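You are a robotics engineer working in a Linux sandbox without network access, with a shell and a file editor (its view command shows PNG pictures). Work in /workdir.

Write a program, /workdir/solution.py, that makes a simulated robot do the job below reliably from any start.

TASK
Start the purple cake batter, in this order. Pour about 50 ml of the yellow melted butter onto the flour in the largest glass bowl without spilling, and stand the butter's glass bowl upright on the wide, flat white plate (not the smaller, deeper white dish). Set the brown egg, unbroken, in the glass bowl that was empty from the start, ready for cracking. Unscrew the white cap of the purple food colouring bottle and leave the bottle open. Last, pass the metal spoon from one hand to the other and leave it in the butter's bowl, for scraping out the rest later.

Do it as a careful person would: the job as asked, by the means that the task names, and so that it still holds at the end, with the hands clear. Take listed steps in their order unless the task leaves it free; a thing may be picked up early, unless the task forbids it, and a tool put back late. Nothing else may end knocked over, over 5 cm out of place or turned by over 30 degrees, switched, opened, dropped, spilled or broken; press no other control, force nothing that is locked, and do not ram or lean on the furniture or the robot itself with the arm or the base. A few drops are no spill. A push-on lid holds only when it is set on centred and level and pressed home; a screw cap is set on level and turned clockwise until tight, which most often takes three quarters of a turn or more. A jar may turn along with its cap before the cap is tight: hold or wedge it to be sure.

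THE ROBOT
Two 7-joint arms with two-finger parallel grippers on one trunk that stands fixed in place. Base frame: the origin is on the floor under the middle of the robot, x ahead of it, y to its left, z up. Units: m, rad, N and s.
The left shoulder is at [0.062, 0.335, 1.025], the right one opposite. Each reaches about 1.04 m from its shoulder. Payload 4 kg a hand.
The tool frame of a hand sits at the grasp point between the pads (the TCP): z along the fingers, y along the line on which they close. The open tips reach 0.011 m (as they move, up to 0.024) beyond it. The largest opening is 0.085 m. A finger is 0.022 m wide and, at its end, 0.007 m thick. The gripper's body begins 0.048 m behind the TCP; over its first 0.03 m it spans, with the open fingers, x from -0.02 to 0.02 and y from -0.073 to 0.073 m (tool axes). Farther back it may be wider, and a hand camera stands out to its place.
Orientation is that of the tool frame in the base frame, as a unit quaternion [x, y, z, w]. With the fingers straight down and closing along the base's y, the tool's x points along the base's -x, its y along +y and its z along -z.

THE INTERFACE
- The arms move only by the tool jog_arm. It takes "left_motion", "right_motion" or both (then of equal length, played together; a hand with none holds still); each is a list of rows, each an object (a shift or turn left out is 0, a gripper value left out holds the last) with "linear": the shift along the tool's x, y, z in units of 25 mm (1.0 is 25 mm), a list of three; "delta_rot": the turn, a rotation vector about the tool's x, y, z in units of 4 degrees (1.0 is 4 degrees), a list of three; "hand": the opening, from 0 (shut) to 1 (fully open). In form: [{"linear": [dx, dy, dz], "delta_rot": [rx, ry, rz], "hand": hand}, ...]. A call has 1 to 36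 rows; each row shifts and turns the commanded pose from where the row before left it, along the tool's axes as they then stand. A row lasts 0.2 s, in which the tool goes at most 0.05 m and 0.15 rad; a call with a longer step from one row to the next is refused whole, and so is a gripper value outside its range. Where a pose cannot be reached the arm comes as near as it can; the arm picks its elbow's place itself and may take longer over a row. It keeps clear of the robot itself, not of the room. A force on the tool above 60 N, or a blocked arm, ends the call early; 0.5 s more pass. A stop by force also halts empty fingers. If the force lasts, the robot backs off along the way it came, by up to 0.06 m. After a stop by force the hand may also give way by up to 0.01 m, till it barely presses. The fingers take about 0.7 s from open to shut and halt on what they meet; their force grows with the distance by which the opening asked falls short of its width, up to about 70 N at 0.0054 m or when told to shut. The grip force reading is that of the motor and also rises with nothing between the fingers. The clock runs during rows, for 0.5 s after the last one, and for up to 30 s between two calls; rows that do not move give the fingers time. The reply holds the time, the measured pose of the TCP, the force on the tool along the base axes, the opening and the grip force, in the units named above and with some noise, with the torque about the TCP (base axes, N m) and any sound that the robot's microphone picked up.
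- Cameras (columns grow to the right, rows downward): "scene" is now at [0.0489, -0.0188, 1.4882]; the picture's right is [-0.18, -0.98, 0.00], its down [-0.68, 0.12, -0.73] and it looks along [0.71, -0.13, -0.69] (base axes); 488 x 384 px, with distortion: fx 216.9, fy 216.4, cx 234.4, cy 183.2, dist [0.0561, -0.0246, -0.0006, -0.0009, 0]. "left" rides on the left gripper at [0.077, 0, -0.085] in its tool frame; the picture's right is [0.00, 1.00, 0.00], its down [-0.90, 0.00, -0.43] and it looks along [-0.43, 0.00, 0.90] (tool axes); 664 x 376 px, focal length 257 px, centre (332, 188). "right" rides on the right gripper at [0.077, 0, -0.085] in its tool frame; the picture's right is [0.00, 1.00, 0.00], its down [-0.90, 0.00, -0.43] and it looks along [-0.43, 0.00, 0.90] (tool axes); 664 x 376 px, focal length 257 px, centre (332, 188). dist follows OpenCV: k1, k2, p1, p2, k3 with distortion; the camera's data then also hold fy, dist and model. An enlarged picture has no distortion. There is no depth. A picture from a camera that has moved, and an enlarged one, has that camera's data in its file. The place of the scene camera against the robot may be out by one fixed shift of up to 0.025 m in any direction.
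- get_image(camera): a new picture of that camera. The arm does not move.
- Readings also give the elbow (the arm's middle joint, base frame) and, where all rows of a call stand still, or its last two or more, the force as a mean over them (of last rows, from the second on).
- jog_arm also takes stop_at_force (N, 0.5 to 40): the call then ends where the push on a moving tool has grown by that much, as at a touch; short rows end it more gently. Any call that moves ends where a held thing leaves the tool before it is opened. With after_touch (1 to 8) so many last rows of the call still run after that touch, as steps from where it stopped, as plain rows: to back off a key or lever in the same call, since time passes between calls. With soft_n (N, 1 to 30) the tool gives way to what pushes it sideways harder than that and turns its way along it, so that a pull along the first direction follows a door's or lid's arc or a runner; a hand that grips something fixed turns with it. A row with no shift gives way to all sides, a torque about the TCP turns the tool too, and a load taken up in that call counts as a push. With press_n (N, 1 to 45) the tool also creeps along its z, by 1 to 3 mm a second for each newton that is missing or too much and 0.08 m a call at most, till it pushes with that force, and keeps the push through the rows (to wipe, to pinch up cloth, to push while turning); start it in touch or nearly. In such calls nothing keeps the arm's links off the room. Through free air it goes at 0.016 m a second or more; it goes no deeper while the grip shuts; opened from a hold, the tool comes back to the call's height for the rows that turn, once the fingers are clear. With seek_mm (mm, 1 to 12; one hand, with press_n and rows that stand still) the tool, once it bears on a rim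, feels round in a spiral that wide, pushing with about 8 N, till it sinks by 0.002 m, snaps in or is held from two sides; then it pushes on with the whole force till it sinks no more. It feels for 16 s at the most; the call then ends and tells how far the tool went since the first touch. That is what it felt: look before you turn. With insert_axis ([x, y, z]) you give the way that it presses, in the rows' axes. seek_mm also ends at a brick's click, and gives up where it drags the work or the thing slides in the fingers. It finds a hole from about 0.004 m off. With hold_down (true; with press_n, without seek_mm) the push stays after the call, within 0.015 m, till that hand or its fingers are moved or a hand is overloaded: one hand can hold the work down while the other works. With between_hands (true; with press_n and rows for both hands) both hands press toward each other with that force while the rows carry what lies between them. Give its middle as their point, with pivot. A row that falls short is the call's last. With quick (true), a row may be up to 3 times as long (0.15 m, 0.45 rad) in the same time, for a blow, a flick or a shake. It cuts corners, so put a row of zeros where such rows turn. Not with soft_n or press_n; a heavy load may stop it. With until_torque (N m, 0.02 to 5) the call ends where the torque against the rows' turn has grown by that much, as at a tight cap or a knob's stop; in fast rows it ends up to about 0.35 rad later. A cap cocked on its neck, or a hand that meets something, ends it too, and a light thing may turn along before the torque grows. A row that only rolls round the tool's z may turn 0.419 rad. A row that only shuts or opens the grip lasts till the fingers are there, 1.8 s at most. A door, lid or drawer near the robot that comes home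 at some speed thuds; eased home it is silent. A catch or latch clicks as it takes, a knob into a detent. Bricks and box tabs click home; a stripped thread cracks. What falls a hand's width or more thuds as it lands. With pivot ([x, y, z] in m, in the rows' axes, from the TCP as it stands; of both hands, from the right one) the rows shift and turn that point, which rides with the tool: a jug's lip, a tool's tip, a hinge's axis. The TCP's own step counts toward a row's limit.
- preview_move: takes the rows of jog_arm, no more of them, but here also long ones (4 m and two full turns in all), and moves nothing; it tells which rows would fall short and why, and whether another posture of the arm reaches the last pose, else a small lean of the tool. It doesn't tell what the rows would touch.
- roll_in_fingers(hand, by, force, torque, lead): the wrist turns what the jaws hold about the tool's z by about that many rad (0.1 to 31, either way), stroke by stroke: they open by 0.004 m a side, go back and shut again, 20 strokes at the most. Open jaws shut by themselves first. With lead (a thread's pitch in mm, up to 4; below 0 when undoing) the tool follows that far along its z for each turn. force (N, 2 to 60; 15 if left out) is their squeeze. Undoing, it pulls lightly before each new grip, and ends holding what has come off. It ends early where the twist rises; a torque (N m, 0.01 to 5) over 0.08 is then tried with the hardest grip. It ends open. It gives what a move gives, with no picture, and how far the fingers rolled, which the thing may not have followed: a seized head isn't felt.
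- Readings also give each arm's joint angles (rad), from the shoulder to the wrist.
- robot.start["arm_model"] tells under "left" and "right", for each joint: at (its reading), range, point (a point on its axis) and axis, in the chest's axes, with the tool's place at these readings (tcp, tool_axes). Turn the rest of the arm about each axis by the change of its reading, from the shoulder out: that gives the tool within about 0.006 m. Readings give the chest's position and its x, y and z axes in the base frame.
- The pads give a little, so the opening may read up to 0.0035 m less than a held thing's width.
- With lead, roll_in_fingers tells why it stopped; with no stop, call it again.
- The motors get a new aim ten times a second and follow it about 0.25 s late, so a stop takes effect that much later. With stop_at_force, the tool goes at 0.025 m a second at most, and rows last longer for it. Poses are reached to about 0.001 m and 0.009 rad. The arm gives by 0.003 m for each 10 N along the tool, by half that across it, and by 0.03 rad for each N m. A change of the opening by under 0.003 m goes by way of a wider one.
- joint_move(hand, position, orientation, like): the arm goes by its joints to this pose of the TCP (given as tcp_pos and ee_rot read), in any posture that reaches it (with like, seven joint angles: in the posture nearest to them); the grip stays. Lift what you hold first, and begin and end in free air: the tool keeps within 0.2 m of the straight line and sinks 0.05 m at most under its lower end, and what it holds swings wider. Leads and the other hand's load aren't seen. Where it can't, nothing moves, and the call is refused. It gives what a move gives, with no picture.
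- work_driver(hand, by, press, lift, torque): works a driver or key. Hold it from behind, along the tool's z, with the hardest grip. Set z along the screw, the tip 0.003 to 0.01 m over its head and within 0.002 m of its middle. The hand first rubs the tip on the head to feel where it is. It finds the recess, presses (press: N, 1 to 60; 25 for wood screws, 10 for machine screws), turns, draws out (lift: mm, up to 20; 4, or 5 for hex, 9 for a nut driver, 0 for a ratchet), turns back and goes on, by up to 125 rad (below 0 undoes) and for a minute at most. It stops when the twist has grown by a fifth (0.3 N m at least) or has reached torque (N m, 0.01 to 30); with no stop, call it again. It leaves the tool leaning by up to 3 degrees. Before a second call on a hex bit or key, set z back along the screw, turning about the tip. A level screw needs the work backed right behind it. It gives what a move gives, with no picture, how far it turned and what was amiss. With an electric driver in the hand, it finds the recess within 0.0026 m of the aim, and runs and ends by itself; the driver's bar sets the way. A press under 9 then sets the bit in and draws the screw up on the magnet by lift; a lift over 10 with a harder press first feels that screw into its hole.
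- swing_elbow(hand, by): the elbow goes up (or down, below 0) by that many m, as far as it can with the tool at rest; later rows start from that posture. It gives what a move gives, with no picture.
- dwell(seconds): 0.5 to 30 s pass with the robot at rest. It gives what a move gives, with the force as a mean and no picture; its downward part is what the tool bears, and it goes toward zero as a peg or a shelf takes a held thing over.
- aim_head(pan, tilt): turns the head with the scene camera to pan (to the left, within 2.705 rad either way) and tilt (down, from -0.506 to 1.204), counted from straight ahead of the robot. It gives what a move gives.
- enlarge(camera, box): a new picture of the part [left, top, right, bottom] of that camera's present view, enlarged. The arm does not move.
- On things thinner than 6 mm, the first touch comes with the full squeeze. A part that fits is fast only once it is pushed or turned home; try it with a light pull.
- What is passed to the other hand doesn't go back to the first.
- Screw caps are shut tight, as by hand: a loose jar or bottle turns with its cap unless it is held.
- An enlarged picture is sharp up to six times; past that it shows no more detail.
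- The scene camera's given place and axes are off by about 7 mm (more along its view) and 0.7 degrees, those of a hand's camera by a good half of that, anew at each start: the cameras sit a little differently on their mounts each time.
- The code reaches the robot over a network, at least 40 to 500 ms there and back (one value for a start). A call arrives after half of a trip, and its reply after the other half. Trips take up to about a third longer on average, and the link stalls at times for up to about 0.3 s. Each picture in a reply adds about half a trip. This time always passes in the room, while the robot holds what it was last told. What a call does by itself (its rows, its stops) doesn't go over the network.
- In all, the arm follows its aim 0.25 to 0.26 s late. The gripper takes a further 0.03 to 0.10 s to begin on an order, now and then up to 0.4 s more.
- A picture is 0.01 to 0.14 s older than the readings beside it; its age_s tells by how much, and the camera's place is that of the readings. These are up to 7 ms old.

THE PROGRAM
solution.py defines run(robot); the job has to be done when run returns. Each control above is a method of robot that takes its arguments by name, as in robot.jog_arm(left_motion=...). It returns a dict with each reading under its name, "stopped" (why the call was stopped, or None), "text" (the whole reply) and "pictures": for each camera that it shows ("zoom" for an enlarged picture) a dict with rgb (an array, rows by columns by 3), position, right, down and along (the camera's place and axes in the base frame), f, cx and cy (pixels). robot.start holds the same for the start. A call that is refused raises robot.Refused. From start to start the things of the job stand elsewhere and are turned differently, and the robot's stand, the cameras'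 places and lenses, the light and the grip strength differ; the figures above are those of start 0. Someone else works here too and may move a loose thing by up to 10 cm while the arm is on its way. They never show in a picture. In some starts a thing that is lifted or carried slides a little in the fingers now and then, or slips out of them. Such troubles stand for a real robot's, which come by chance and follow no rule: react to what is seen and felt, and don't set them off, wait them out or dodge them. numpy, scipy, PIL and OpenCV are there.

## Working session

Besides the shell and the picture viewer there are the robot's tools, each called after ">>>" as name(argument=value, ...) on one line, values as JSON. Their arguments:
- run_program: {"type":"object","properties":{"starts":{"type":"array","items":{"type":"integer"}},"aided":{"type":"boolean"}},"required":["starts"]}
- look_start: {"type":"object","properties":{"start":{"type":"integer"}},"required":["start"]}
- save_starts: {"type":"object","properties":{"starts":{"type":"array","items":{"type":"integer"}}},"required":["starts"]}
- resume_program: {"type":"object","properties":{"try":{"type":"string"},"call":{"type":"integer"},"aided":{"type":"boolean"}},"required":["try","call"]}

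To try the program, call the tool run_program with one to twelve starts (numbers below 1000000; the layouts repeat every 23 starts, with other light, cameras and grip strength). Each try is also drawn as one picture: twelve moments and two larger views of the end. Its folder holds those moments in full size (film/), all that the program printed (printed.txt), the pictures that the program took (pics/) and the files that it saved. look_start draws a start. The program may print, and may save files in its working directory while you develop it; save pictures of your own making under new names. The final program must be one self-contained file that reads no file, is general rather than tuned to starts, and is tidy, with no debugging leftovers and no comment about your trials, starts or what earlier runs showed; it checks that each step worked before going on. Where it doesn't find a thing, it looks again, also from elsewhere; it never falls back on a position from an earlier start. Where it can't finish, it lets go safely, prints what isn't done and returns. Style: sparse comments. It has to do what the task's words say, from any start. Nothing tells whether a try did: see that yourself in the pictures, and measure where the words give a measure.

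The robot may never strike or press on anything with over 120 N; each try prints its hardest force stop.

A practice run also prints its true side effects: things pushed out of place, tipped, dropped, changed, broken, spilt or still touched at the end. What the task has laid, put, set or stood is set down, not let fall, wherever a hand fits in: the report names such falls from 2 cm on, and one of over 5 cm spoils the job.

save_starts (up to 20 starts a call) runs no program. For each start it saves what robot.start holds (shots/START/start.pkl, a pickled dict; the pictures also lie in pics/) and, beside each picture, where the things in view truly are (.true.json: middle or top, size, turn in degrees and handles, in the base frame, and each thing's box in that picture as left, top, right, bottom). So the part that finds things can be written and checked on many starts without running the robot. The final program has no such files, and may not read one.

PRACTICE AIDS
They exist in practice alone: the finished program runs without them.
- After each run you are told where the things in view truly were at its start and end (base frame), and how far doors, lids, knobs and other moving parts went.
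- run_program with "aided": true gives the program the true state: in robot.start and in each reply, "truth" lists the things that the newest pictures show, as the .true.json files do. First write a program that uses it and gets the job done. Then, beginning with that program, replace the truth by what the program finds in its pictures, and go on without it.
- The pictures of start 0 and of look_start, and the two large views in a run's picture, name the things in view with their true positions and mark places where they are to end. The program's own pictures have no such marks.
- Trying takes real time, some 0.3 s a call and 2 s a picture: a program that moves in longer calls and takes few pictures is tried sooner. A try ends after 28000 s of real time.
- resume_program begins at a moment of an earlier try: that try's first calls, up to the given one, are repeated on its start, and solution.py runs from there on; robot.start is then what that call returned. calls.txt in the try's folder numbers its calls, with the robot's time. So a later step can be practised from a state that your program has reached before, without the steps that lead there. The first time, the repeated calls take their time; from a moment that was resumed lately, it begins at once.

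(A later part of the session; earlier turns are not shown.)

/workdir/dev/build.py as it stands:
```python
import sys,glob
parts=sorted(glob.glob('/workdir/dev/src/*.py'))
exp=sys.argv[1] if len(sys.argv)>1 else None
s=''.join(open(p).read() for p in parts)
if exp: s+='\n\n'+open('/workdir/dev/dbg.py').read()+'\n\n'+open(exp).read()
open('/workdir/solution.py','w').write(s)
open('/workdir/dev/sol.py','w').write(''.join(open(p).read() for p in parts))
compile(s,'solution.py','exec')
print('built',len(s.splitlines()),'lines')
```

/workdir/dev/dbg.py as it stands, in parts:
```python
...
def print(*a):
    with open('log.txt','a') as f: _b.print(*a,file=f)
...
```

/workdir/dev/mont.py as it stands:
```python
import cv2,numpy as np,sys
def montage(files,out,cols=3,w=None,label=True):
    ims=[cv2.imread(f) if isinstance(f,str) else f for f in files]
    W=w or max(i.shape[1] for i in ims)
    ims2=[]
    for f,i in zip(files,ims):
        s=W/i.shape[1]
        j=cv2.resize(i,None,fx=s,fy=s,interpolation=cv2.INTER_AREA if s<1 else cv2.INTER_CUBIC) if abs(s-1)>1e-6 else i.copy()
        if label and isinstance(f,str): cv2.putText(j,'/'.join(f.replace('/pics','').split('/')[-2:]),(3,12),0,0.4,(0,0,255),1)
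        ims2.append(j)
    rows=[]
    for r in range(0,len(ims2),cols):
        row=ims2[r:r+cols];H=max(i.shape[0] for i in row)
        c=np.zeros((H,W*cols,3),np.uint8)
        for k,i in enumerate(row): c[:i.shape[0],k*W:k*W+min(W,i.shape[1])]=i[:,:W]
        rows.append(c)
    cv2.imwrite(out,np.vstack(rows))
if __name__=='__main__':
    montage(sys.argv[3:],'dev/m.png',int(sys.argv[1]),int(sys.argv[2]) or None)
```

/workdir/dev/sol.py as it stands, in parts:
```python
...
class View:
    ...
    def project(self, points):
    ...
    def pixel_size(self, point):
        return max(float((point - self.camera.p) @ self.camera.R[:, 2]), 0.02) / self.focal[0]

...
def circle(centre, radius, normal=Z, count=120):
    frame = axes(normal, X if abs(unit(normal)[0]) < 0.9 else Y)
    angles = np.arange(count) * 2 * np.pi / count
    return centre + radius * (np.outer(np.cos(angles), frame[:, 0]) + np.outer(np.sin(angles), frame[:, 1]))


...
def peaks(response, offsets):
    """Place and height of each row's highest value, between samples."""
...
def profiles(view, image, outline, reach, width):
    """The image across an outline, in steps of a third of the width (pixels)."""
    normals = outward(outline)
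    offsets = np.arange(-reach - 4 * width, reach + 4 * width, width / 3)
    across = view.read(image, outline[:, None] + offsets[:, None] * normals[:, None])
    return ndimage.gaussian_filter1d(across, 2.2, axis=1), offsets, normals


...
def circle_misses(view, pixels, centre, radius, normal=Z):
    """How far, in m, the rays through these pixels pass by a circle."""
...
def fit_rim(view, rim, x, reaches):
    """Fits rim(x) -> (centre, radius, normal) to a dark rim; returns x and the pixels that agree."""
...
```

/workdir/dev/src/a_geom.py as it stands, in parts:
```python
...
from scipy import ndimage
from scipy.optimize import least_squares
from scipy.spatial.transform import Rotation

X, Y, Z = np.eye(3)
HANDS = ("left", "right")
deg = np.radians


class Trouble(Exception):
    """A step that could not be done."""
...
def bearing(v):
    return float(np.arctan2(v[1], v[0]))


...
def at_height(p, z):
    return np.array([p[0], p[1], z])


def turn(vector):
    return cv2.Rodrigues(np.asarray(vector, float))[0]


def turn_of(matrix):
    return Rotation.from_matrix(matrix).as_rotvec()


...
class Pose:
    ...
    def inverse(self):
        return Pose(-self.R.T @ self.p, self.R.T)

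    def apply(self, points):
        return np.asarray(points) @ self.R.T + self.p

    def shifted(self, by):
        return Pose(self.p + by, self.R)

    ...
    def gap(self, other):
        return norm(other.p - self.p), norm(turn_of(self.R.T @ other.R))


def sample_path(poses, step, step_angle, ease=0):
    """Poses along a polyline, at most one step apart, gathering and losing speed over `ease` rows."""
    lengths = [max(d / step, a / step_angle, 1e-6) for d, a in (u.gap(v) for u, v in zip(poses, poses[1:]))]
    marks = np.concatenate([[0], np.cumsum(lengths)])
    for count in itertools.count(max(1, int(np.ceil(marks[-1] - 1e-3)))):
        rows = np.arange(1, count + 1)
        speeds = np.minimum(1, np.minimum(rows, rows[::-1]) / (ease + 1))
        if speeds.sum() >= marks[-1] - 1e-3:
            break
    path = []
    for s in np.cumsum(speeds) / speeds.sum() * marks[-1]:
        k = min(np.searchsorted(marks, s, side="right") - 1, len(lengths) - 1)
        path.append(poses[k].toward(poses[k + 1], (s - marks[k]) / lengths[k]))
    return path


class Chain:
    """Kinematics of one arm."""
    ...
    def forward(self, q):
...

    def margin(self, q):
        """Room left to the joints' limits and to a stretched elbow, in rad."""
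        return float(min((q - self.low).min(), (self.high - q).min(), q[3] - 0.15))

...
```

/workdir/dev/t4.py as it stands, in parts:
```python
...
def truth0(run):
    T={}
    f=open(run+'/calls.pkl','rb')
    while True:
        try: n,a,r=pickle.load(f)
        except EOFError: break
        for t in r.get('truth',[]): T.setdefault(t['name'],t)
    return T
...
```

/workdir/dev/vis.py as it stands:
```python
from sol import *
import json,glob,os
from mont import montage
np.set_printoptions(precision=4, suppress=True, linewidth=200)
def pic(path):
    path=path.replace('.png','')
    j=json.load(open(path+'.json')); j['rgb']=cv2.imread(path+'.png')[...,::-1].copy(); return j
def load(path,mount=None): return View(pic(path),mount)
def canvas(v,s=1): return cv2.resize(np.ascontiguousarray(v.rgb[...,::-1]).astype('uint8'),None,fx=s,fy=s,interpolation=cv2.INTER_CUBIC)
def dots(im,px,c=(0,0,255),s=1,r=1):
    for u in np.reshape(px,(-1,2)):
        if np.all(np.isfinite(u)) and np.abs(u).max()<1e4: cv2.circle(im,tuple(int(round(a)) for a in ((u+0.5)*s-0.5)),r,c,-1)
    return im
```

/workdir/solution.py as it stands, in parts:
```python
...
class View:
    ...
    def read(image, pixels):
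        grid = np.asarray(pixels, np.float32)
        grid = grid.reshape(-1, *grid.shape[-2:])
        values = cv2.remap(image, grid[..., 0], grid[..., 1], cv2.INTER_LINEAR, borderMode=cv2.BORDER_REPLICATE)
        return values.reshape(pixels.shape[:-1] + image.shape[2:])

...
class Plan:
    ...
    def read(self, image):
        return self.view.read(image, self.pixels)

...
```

View /workdir/dev/m.png

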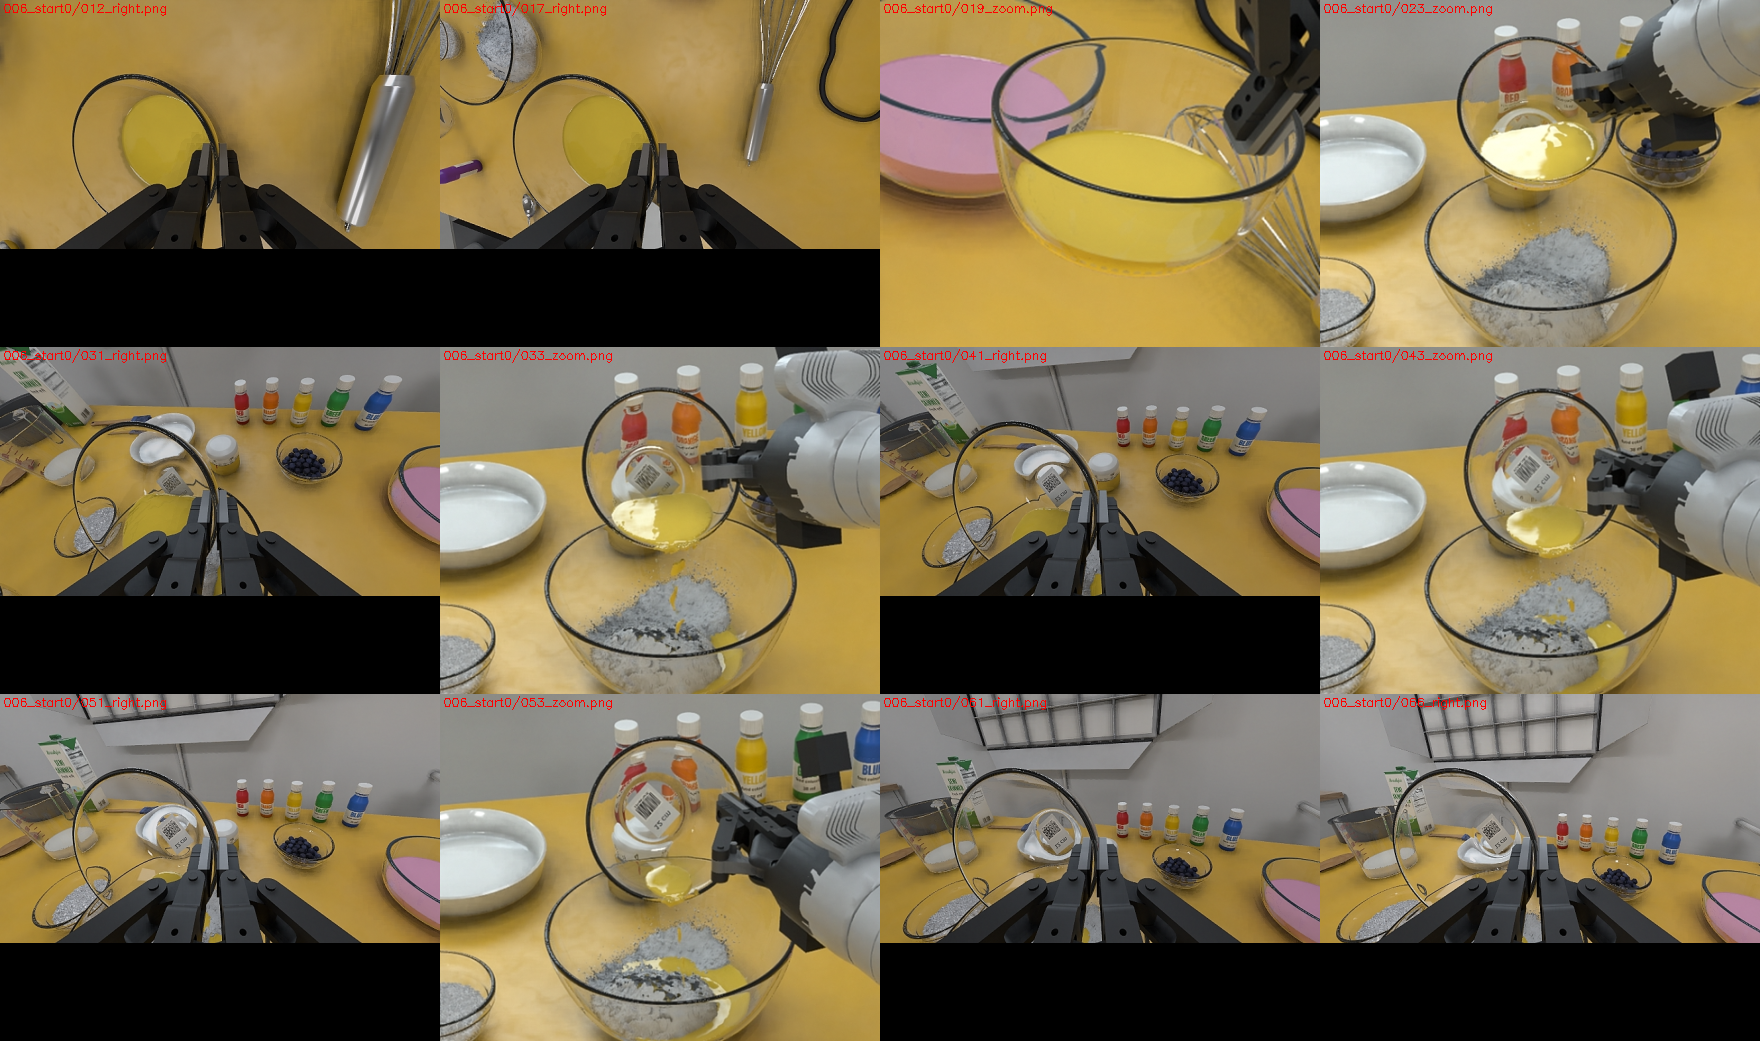

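```bash
cd /workdir/dev && cat > t6.py <<'EOF'
from vis import *
from t4 import truth0
def surface(v,c,x0=(0.036,0.046)):
    x=np.array(x0)
    for reach in (0.008,0.004,0.002):
        cc=c-x[0]*Z; sc=v.pixel_size(cc)
        o=v.project(circle(cc,x[1]))
        a,off,n=profiles(v,-v.red,o,reach/sc,max(0.0004/sc,1))
        fall=np.roll(a,4,1)-np.roll(a,-4,1)
        sh,st=peaks(fall[:,10:-10],off[10:-10]); px=(o+sh[:,None]*n)[st>0.03]
        q=least_squares(lambda x:circle_misses(v,px,c-x[0]*Z,x[1]),x,loss='cauchy',f_scale=reach/8); x=q.x
    return x,px[np.abs(q.fun)<0.0006]
ims=[]
for s in (1,2,5,8,10):
    run=f'../runs/008_start{s}';T=truth0(run)
    v=load(run+'/pics/019_zoom')
    c,px=fit_rim(v,lambda x:(x,0.0595,Z),at_height(T['glass butter bowl']['centre'],0.906),(0.012,0.005,0.003))
    x,p2=surface(v,c); print(s,c,len(px),x,len(p2))
    ims.append(dots(dots(canvas(v),px,(255,0,0)),p2))
v=load('../runs/006_start0/pics/019_zoom')
c,px=fit_rim(v,lambda x:(x,0.0595,Z),[0.723,-0.376,1.037],(0.02,0.01,0.005,0.003)); x,p2=surface(v,c); print(c,len(px),x,len(p2))
ims.append(dots(dots(canvas(v),px,(255,0,0)),p2))
montage(ims,'m.png',3,600)
im=cv2.resize(np.clip((-v.red+0.05)*900,0,255).astype('uint8'),None,fx=2,fy=2,interpolation=cv2.INTER_CUBIC)
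cv2.imwrite('m2.png',np.hstack([canvas(v,2),cv2.cvtColor(im,cv2.COLOR_GRAY2BGR)]))
EOF
python3 t6.py
```

```text
1 [ 0.7344 -0.3617  0.9176] 120 [0.0351 0.0469] 119
2 [ 0.7701 -0.2286  0.9028] 120 [0.0354 0.0469] 116
5 [ 0.7932 -0.2569  0.9081] 106 [0.0342 0.0468] 120
8 [ 0.6868 -0.1964  0.9035] 120 [0.0335 0.0468] 120
10 [ 0.7698 -0.3355  0.9058] 120 [0.0359 0.047 ] 120
[ 0.7139 -0.3818  1.0484] 92 [0.0362 0.0464] 33
```

View /workdir/dev/m.png

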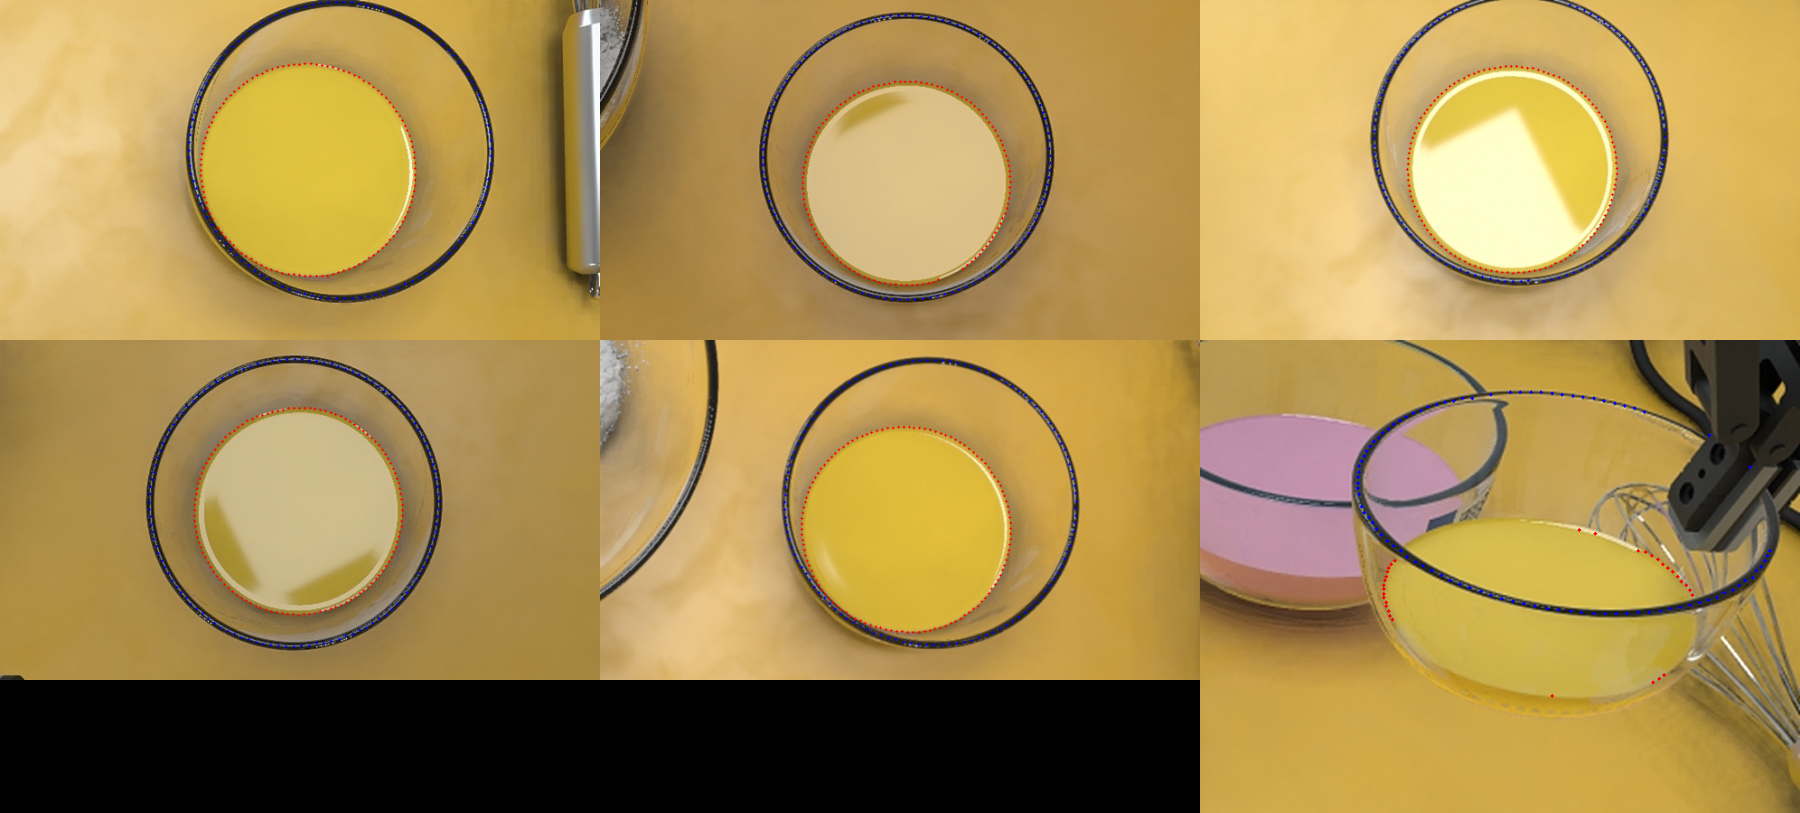

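View /workdir/dev/m2.png

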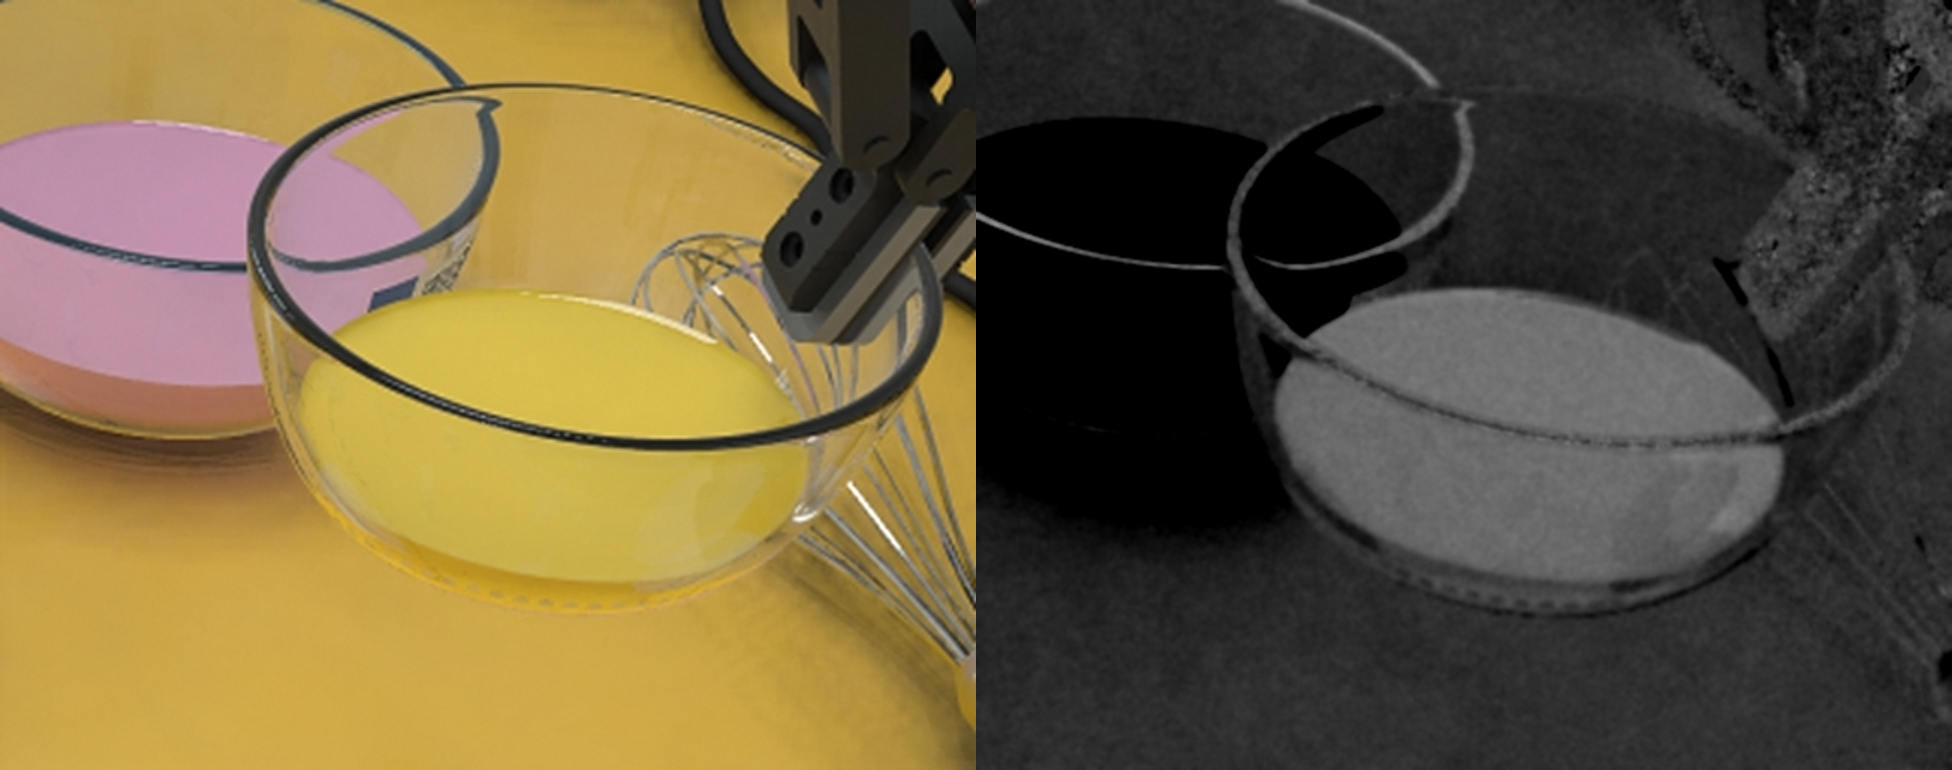

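```bash
cd /workdir/dev && python3 - <<'EOF'
import re
a=open('src/a_geom.py').read()
a=a.replace('''from scipy.optimize import least_squares
''','''from scipy.optimize import least_squares
from scipy.spatial.distance import cdist
''')
a=a.replace('''HANDS = ("left", "right")
''','''HANDS = ("left", "right")
SIDE = {"left": 1, "right": -1}
OTHER = {"left": "right", "right": "left"}
''')
a=a.replace('''    def shifted(self, by):
''','''    def place(self, spheres):
        return np.column_stack([self.apply(spheres[:, :3]), spheres[:, 3]])

    def shifted(self, by):
''')
a=a.replace('''def sample_path(poses''','''def upright(point, z, yaw=0.0):
    return Pose(at_height(point, z), turn(yaw * Z))


def clearance(spheres, others):
    """The least room between two sets of spheres, each given as rows of x, y, z and radius."""
    return float((cdist(spheres[:, :3], others[:, :3]) - spheres[:, 3:] - others[:, 3]).min(initial=1.0))


def beads(start, end, radius, count):
    return np.column_stack([np.linspace(start, end, count), np.full(count, radius)])


def sample_path(poses''')
a=a.replace('''    def margin(self, q):''','''    def links(self, q):
        """Spheres along the upper arm and the forearm."""
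        points = self.forward(q)[1]
        return np.vstack([beads(points[1], points[3], 0.055, 9)[2:], beads(points[3], points[5], 0.052, 8)])

    def margin(self, q):''')
open('src/a_geom.py','w').write(a)
EOF
cat > src/b_rig.py <<'EOF'


# ---------------------------------------------------------------- the robot

FULL_OPENING = 0.085
ROW_SHIFT, ROW_TURN = 0.025, deg(4)
TRUNK = np.vstack([beads([0.02, -0.3, 0.93], [0.02, 0.3, 0.93], 0.11, 9), beads([-0.04, 0, 1.1], [-0.04, 0, 1.5], 0.13, 5)])


def hand_spheres(width):
    """The hand at this opening, with its camera and wrist, in the tool frame."""
    half, tip = width / 2, np.interp(width, [0, 0.042, 0.065, 0.085], [0.024, 0.022, 0.0175, 0.011])
    side = np.array([[x, half + 0.005, tip - z, 0.0075] for x in (-0.005, 0.005) for z in (0.007, 0.016, 0.025, 0.034)]
                    + [[0, half + 0.013, tip - 0.044, 0.016], [0, 0.7 * half + 0.024, -0.038, 0.018],
                       [0, 0.4 * half + 0.012, -0.05, 0.021], [0, 0.25 * half + 0.04, -0.06, 0.021],
                       [0, 0.035, -0.08, 0.025], [0.056, 0.023, -0.151, 0.028]])
    middle = [[0, 0, -0.075, 0.03], [-0.04, 0, -0.1, 0.026], [0.082, 0, -0.097, 0.021], [0.055, 0, -0.11, 0.018]]
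    return np.vstack([side, side * [1, -1, 1, 1], middle, beads(-0.115 * Z, -0.155 * Z, 0.042, 3), beads(-0.19 * Z, -0.31 * Z, 0.047, 5)])


class Rig:
    """The robot's controls in terms of poses."""

    def __init__(self, robot):
        self.robot = robot
        self.state = dict(robot.start)
        chest = Pose(np.array(self.state["chest position"]), np.array(self.state["chest axes"]).T)
        self.chain = {hand: Chain(self.state["arm_model"][hand], chest) for hand in HANDS}
        self.asked = dict.fromkeys(HANDS, FULL_OPENING)

    def call(self, name, **arguments):
        try:
            reply = getattr(self.robot, name)(**arguments)
        except self.robot.Refused as refusal:
            raise Trouble(f"{name} was refused: {refusal}") from refusal
        self.state.update(reply)
        return reply

    def pose(self, hand):
        return Pose(np.array(self.state[hand + "_tcp_pos"]), Rotation.from_quat(self.state[hand + "_ee_rot"]).as_matrix())

    def joints(self, hand):
        return np.array(self.state[hand + "_joint angles"])

    def opening(self, hand):
        return self.state[hand + "_opening"]

    def squeeze(self, hand):
        return self.state[hand + "_grip_force"]

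    def gripping(self, hand):
        return self.opening(hand) > self.asked[hand] + 0.0005 and self.squeeze(hand) > 3

    def away(self, hand, point):
        """The heading from the hand's shoulder to a point."""
        return bearing(point - self.chain[hand].shoulder)

    def jog(self, hand, rows, **options):
        return self.call("jog_arm", **{hand + "_motion": rows}, **options)["stopped"]

    def glide(self, hand, *goals, speed=0.2, spin=0.65, ease=1, **options):
        """Goes through the poses on straight lines; returns why the robot stopped early, if it did."""
        path = [self.pose(hand)]
        path += sample_path([*path, *goals], 0.2 * speed, 0.2 * spin, ease)
        steps = [a.inverse() @ b for a, b in zip(path, path[1:])]
        rows = [{"linear": (s.p / ROW_SHIFT).tolist(), "delta_rot": (turn_of(s.R) / ROW_TURN).tolist()} for s in steps]
        for first in range(0, len(rows), 36):
            stopped = self.jog(hand, rows[first:first + 36], **options)
            if stopped:
                return stopped
        return None

    def move(self, hand, *goals, **options):
        """A glide that has to arrive."""
        for _ in range(2):
            stopped = self.glide(hand, *goals, **options)
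            shift, twist = self.pose(hand).gap(goals[-1])
            if stopped or shift > 0.03 or twist > 0.2:
                break
            if shift < 0.0035 and twist < 0.03:
                return
            goals = goals[-1:]
        raise Trouble(f"the {hand} hand did not arrive: {stopped or 'it fell short'}")

    def feel(self, hand, goal, force, speed=0.01):
        """Creeps toward the goal; tells whether the hand met something."""
        return bool(self.glide(hand, goal, speed=speed, ease=0, stop_at_force=force))

    def grip(self, hand, width):
        self.asked[hand] = width
        self.jog(hand, [{"hand": float(np.clip(width / FULL_OPENING, 0, 1))}])

    def wait(self, seconds):
        self.call("dwell", seconds=seconds)

    def swing(self, hand, goal, like):
        self.call("joint_move", hand=hand, position=goal.p.tolist(),
                  orientation=Rotation.from_matrix(goal.R).as_quat().tolist(), like=list(map(float, like)))
EOF
python3 - <<'EOF'
import pickle
for run in ['../runs/008_start3']:
    f=open(run+'/calls.pkl','rb')
    while True:
        try: n,a,r=pickle.load(f)
        except EOFError: break
        print(n, {k:(v if not isinstance(v,list) or len(str(v))<60 else '...') for k,v in a.items()}, r.get('time_s'), r.get('stopped'), r.get('left_opening'), r.get('left_grip_force'), r.get('right_opening'), r.get('right_grip_force'))
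print(r.keys())
s=pickle.load(open('../shots/0/start.pkl','rb')); print(s['arm_model']['left']['range'], s.keys())
EOF
grep -h -i "preview" -r ../runs/*/solution.py | head -3; grep -h "down\]" -A2 ../runs/007_start0/log.txt ../runs/007_start0/printed.txt 2>/dev/null | cut -c1-400
```

```text
joint_move {'hand': 'left', 'position': [0.35, 0.45, 1.15], 'orientation': [0.9887710779360424, 0.0, 0.14943813247359922, 0.0], 'like': '...'} 6.4 None 0.0854 0.1 0.0854 0.1
joint_move {'hand': 'right', 'position': '...', 'orientation': '...', 'like': '...'} 14.4 None 0.0854 0.0 0.0854 0.1
jog_arm {'right_motion': '...'} 16.5 None 0.0854 0.0 0.0854 0.0
get_image {'camera': 'right'} None None None None None None
jog_arm {'right_motion': '...'} 19.1 None 0.0854 0.0 0.0854 0.0
jog_arm {'right_motion': [{'hand': 0.0}]} 20.7 None 0.0854 0.2 0.0319 57.5
get_image {'camera': 'right'} None None None None None None
joint_move {'hand': 'left', 'position': [0.566, 0.116, 1.037], 'orientation': [0.9915663597615284, 0.12959997758206365, 0.0, 0.0], 'like': '...'} 25.6 None 0.0854 0.1 0.0319 57.9
jog_arm {'left_motion': [{'hand': 0.47058823529411764}]} 26.9 None 0.0401 0.1 0.0319 57.4
jog_arm {'left_motion': '...'} 28.1 None 0.0401 0.0 0.0319 57.6
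get_image {'camera': 'left'} None None None None None None
jog_arm {'left_motion': '...'} 30.3 None 0.0401 0.0 0.0319 57.6
get_image {'camera': 'left'} None None None None None None
get_image {'camera': 'right'} None None None None None None
roll_in_fingers {'hand': 'left', 'by': -2.8, 'force': 40, 'lead': -3, 'torque': 1.5} 54.9 None 0.0353 0.1 0.0319 57.7
get_image {'camera': 'right'} None None None None None None
roll_in_fingers {'hand': 'left', 'by': -2.8, 'force': 40, 'lead': -3, 'torque': 1.5} 63.7 it has come off its thread and is still held 0.0235 58.0 0.0319 57.6
get_image {'camera': 'right'} None None None None None None
get_image {'camera': 'scene'} None None None None None None
enlarge {'camera': 'scene', 'box': [144, 142, 236, 214]} None None None None None None
jog_arm {'left_motion': '...', 'stop_at_force': 6} 70.0 None 0.0235 57.5 0.0319 58.3
get_image {'camera': 'right'} None None None None None None
get_image {'camera': 'left'} None None None None None None
dict_keys(['stopped', 'text', 'taken', 'truth'])
[[-3.05433, 3.05433], [-2.19911, 2.19911], [-3.05433, 3.05433], [0.03491, 2.53073], [-3.05433, 3.05433], [-2.04204, 2.04204], [-3.05433, 3.05433]] dict_keys(['stopped', 'text', 'time_s', 'left_tcp_pos', 'left_ee_rot', 'left_contact_force', 'left_torque', 'left_opening', 'left_grip_force', 'left_joint angles', 'left_elbow', 'right_tcp_pos', 'right_ee_rot', 'right_contact_force', 'right_torque', 'right_opening', 'right_grip_force', 'right_joint angles', 'right_elbow', 'chest position', 'chest axes', 'head pan, tilt', 'pictures', 'arm_model'])
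        print('preview',robot.preview_move(**{hand+'_motion':rows})['text'])
[down] t=26.0 left p=[0.6632, 0.1666, 0.8884] q=[0.293, 0.775, 0.021, 1.225, 0.03, 0.997, -0.295] F=[-0.3, 0.1, 0.4] T=[-0.03, 0.0, 0.01] open=0.0415 gf=12.7 stop=stopped in row 7 (left hand): the force on the tool changed by as much as was asked; the commanded pose now lies on the row's line, as far along as the tool got
["left joints allow a turn about the tool's z of: [3.84, -3.316]", "stopped in row 7 (left hand): the force on the tool changed by as much as was asked; the commanded pose now lies on the row's line, as far along as the tool got"]
    truth {'name': 'egg', 'centre': [0.663, 0.167, 0.883], 'yaw': -130.0, 'tilt': 1, 'foot_top_z': [0.854, 0.912]}
```

```bash
cd /workdir && ls -la dev/src && grep -n "def links\|def clearance\|def upright\|def place\|^SIDE" dev/src/a_geom.py && head -30 dev/src/b_rig.py && python3 dev/build.py
```

```text
total 48
drwxr-xr-x 2 agent agent  4096 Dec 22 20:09 .
drwxr-xr-x 3 agent agent  4096 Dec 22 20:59 ..
-rw-r--r-- 1 agent agent  8142 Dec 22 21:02 a_geom.py
-rw-r--r-- 1 agent agent  4434 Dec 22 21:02 b_rig.py
-rw-r--r-- 1 agent agent 11899 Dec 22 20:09 c_view.py
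-rw-r--r-- 1 agent agent 10173 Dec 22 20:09 d_things.py
15:SIDE = {"left": 1, "right": -1}
89:    def place(self, spheres):
113:def upright(point, z, yaw=0.0):
117:def clearance(spheres, others):
182:    def links(self, q):


# ---------------------------------------------------------------- the robot

FULL_OPENING = 0.085
ROW_SHIFT, ROW_TURN = 0.025, deg(4)
TRUNK = np.vstack([beads([0.02, -0.3, 0.93], [0.02, 0.3, 0.93], 0.11, 9), beads([-0.04, 0, 1.1], [-0.04, 0, 1.5], 0.13, 5)])


def hand_spheres(width):
    """The hand at this opening, with its camera and wrist, in the tool frame."""
    half, tip = width / 2, np.interp(width, [0, 0.042, 0.065, 0.085], [0.024, 0.022, 0.0175, 0.011])
    side = np.array([[x, half + 0.005, tip - z, 0.0075] for x in (-0.005, 0.005) for z in (0.007, 0.016, 0.025, 0.034)]
                    + [[0, half + 0.013, tip - 0.044, 0.016], [0, 0.7 * half + 0.024, -0.038, 0.018],
                       [0, 0.4 * half + 0.012, -0.05, 0.021], [0, 0.25 * half + 0.04, -0.06, 0.021],
                       [0, 0.035, -0.08, 0.025], [0.056, 0.023, -0.151, 0.028]])
    middle = [[0, 0, -0.075, 0.03], [-0.04, 0, -0.1, 0.026], [0.082, 0, -0.097, 0.021], [0.055, 0, -0.11, 0.018]]
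    return np.vstack([side, side * [1, -1, 1, 1], middle, beads(-0.115 * Z, -0.155 * Z, 0.042, 3), beads(-0.19 * Z, -0.31 * Z, 0.047, 5)])


class Rig:
    """The robot's controls in terms of poses."""

    def __init__(self, robot):
        self.robot = robot
        self.state = dict(robot.start)
        chest = Pose(np.array(self.state["chest position"]), np.array(self.state["chest axes"]).T)
        self.chain = {hand: Chain(self.state["arm_model"][hand], chest) for hand in HANDS}
        self.asked = dict.fromkeys(HANDS, FULL_OPENING)

built 772 lines
```

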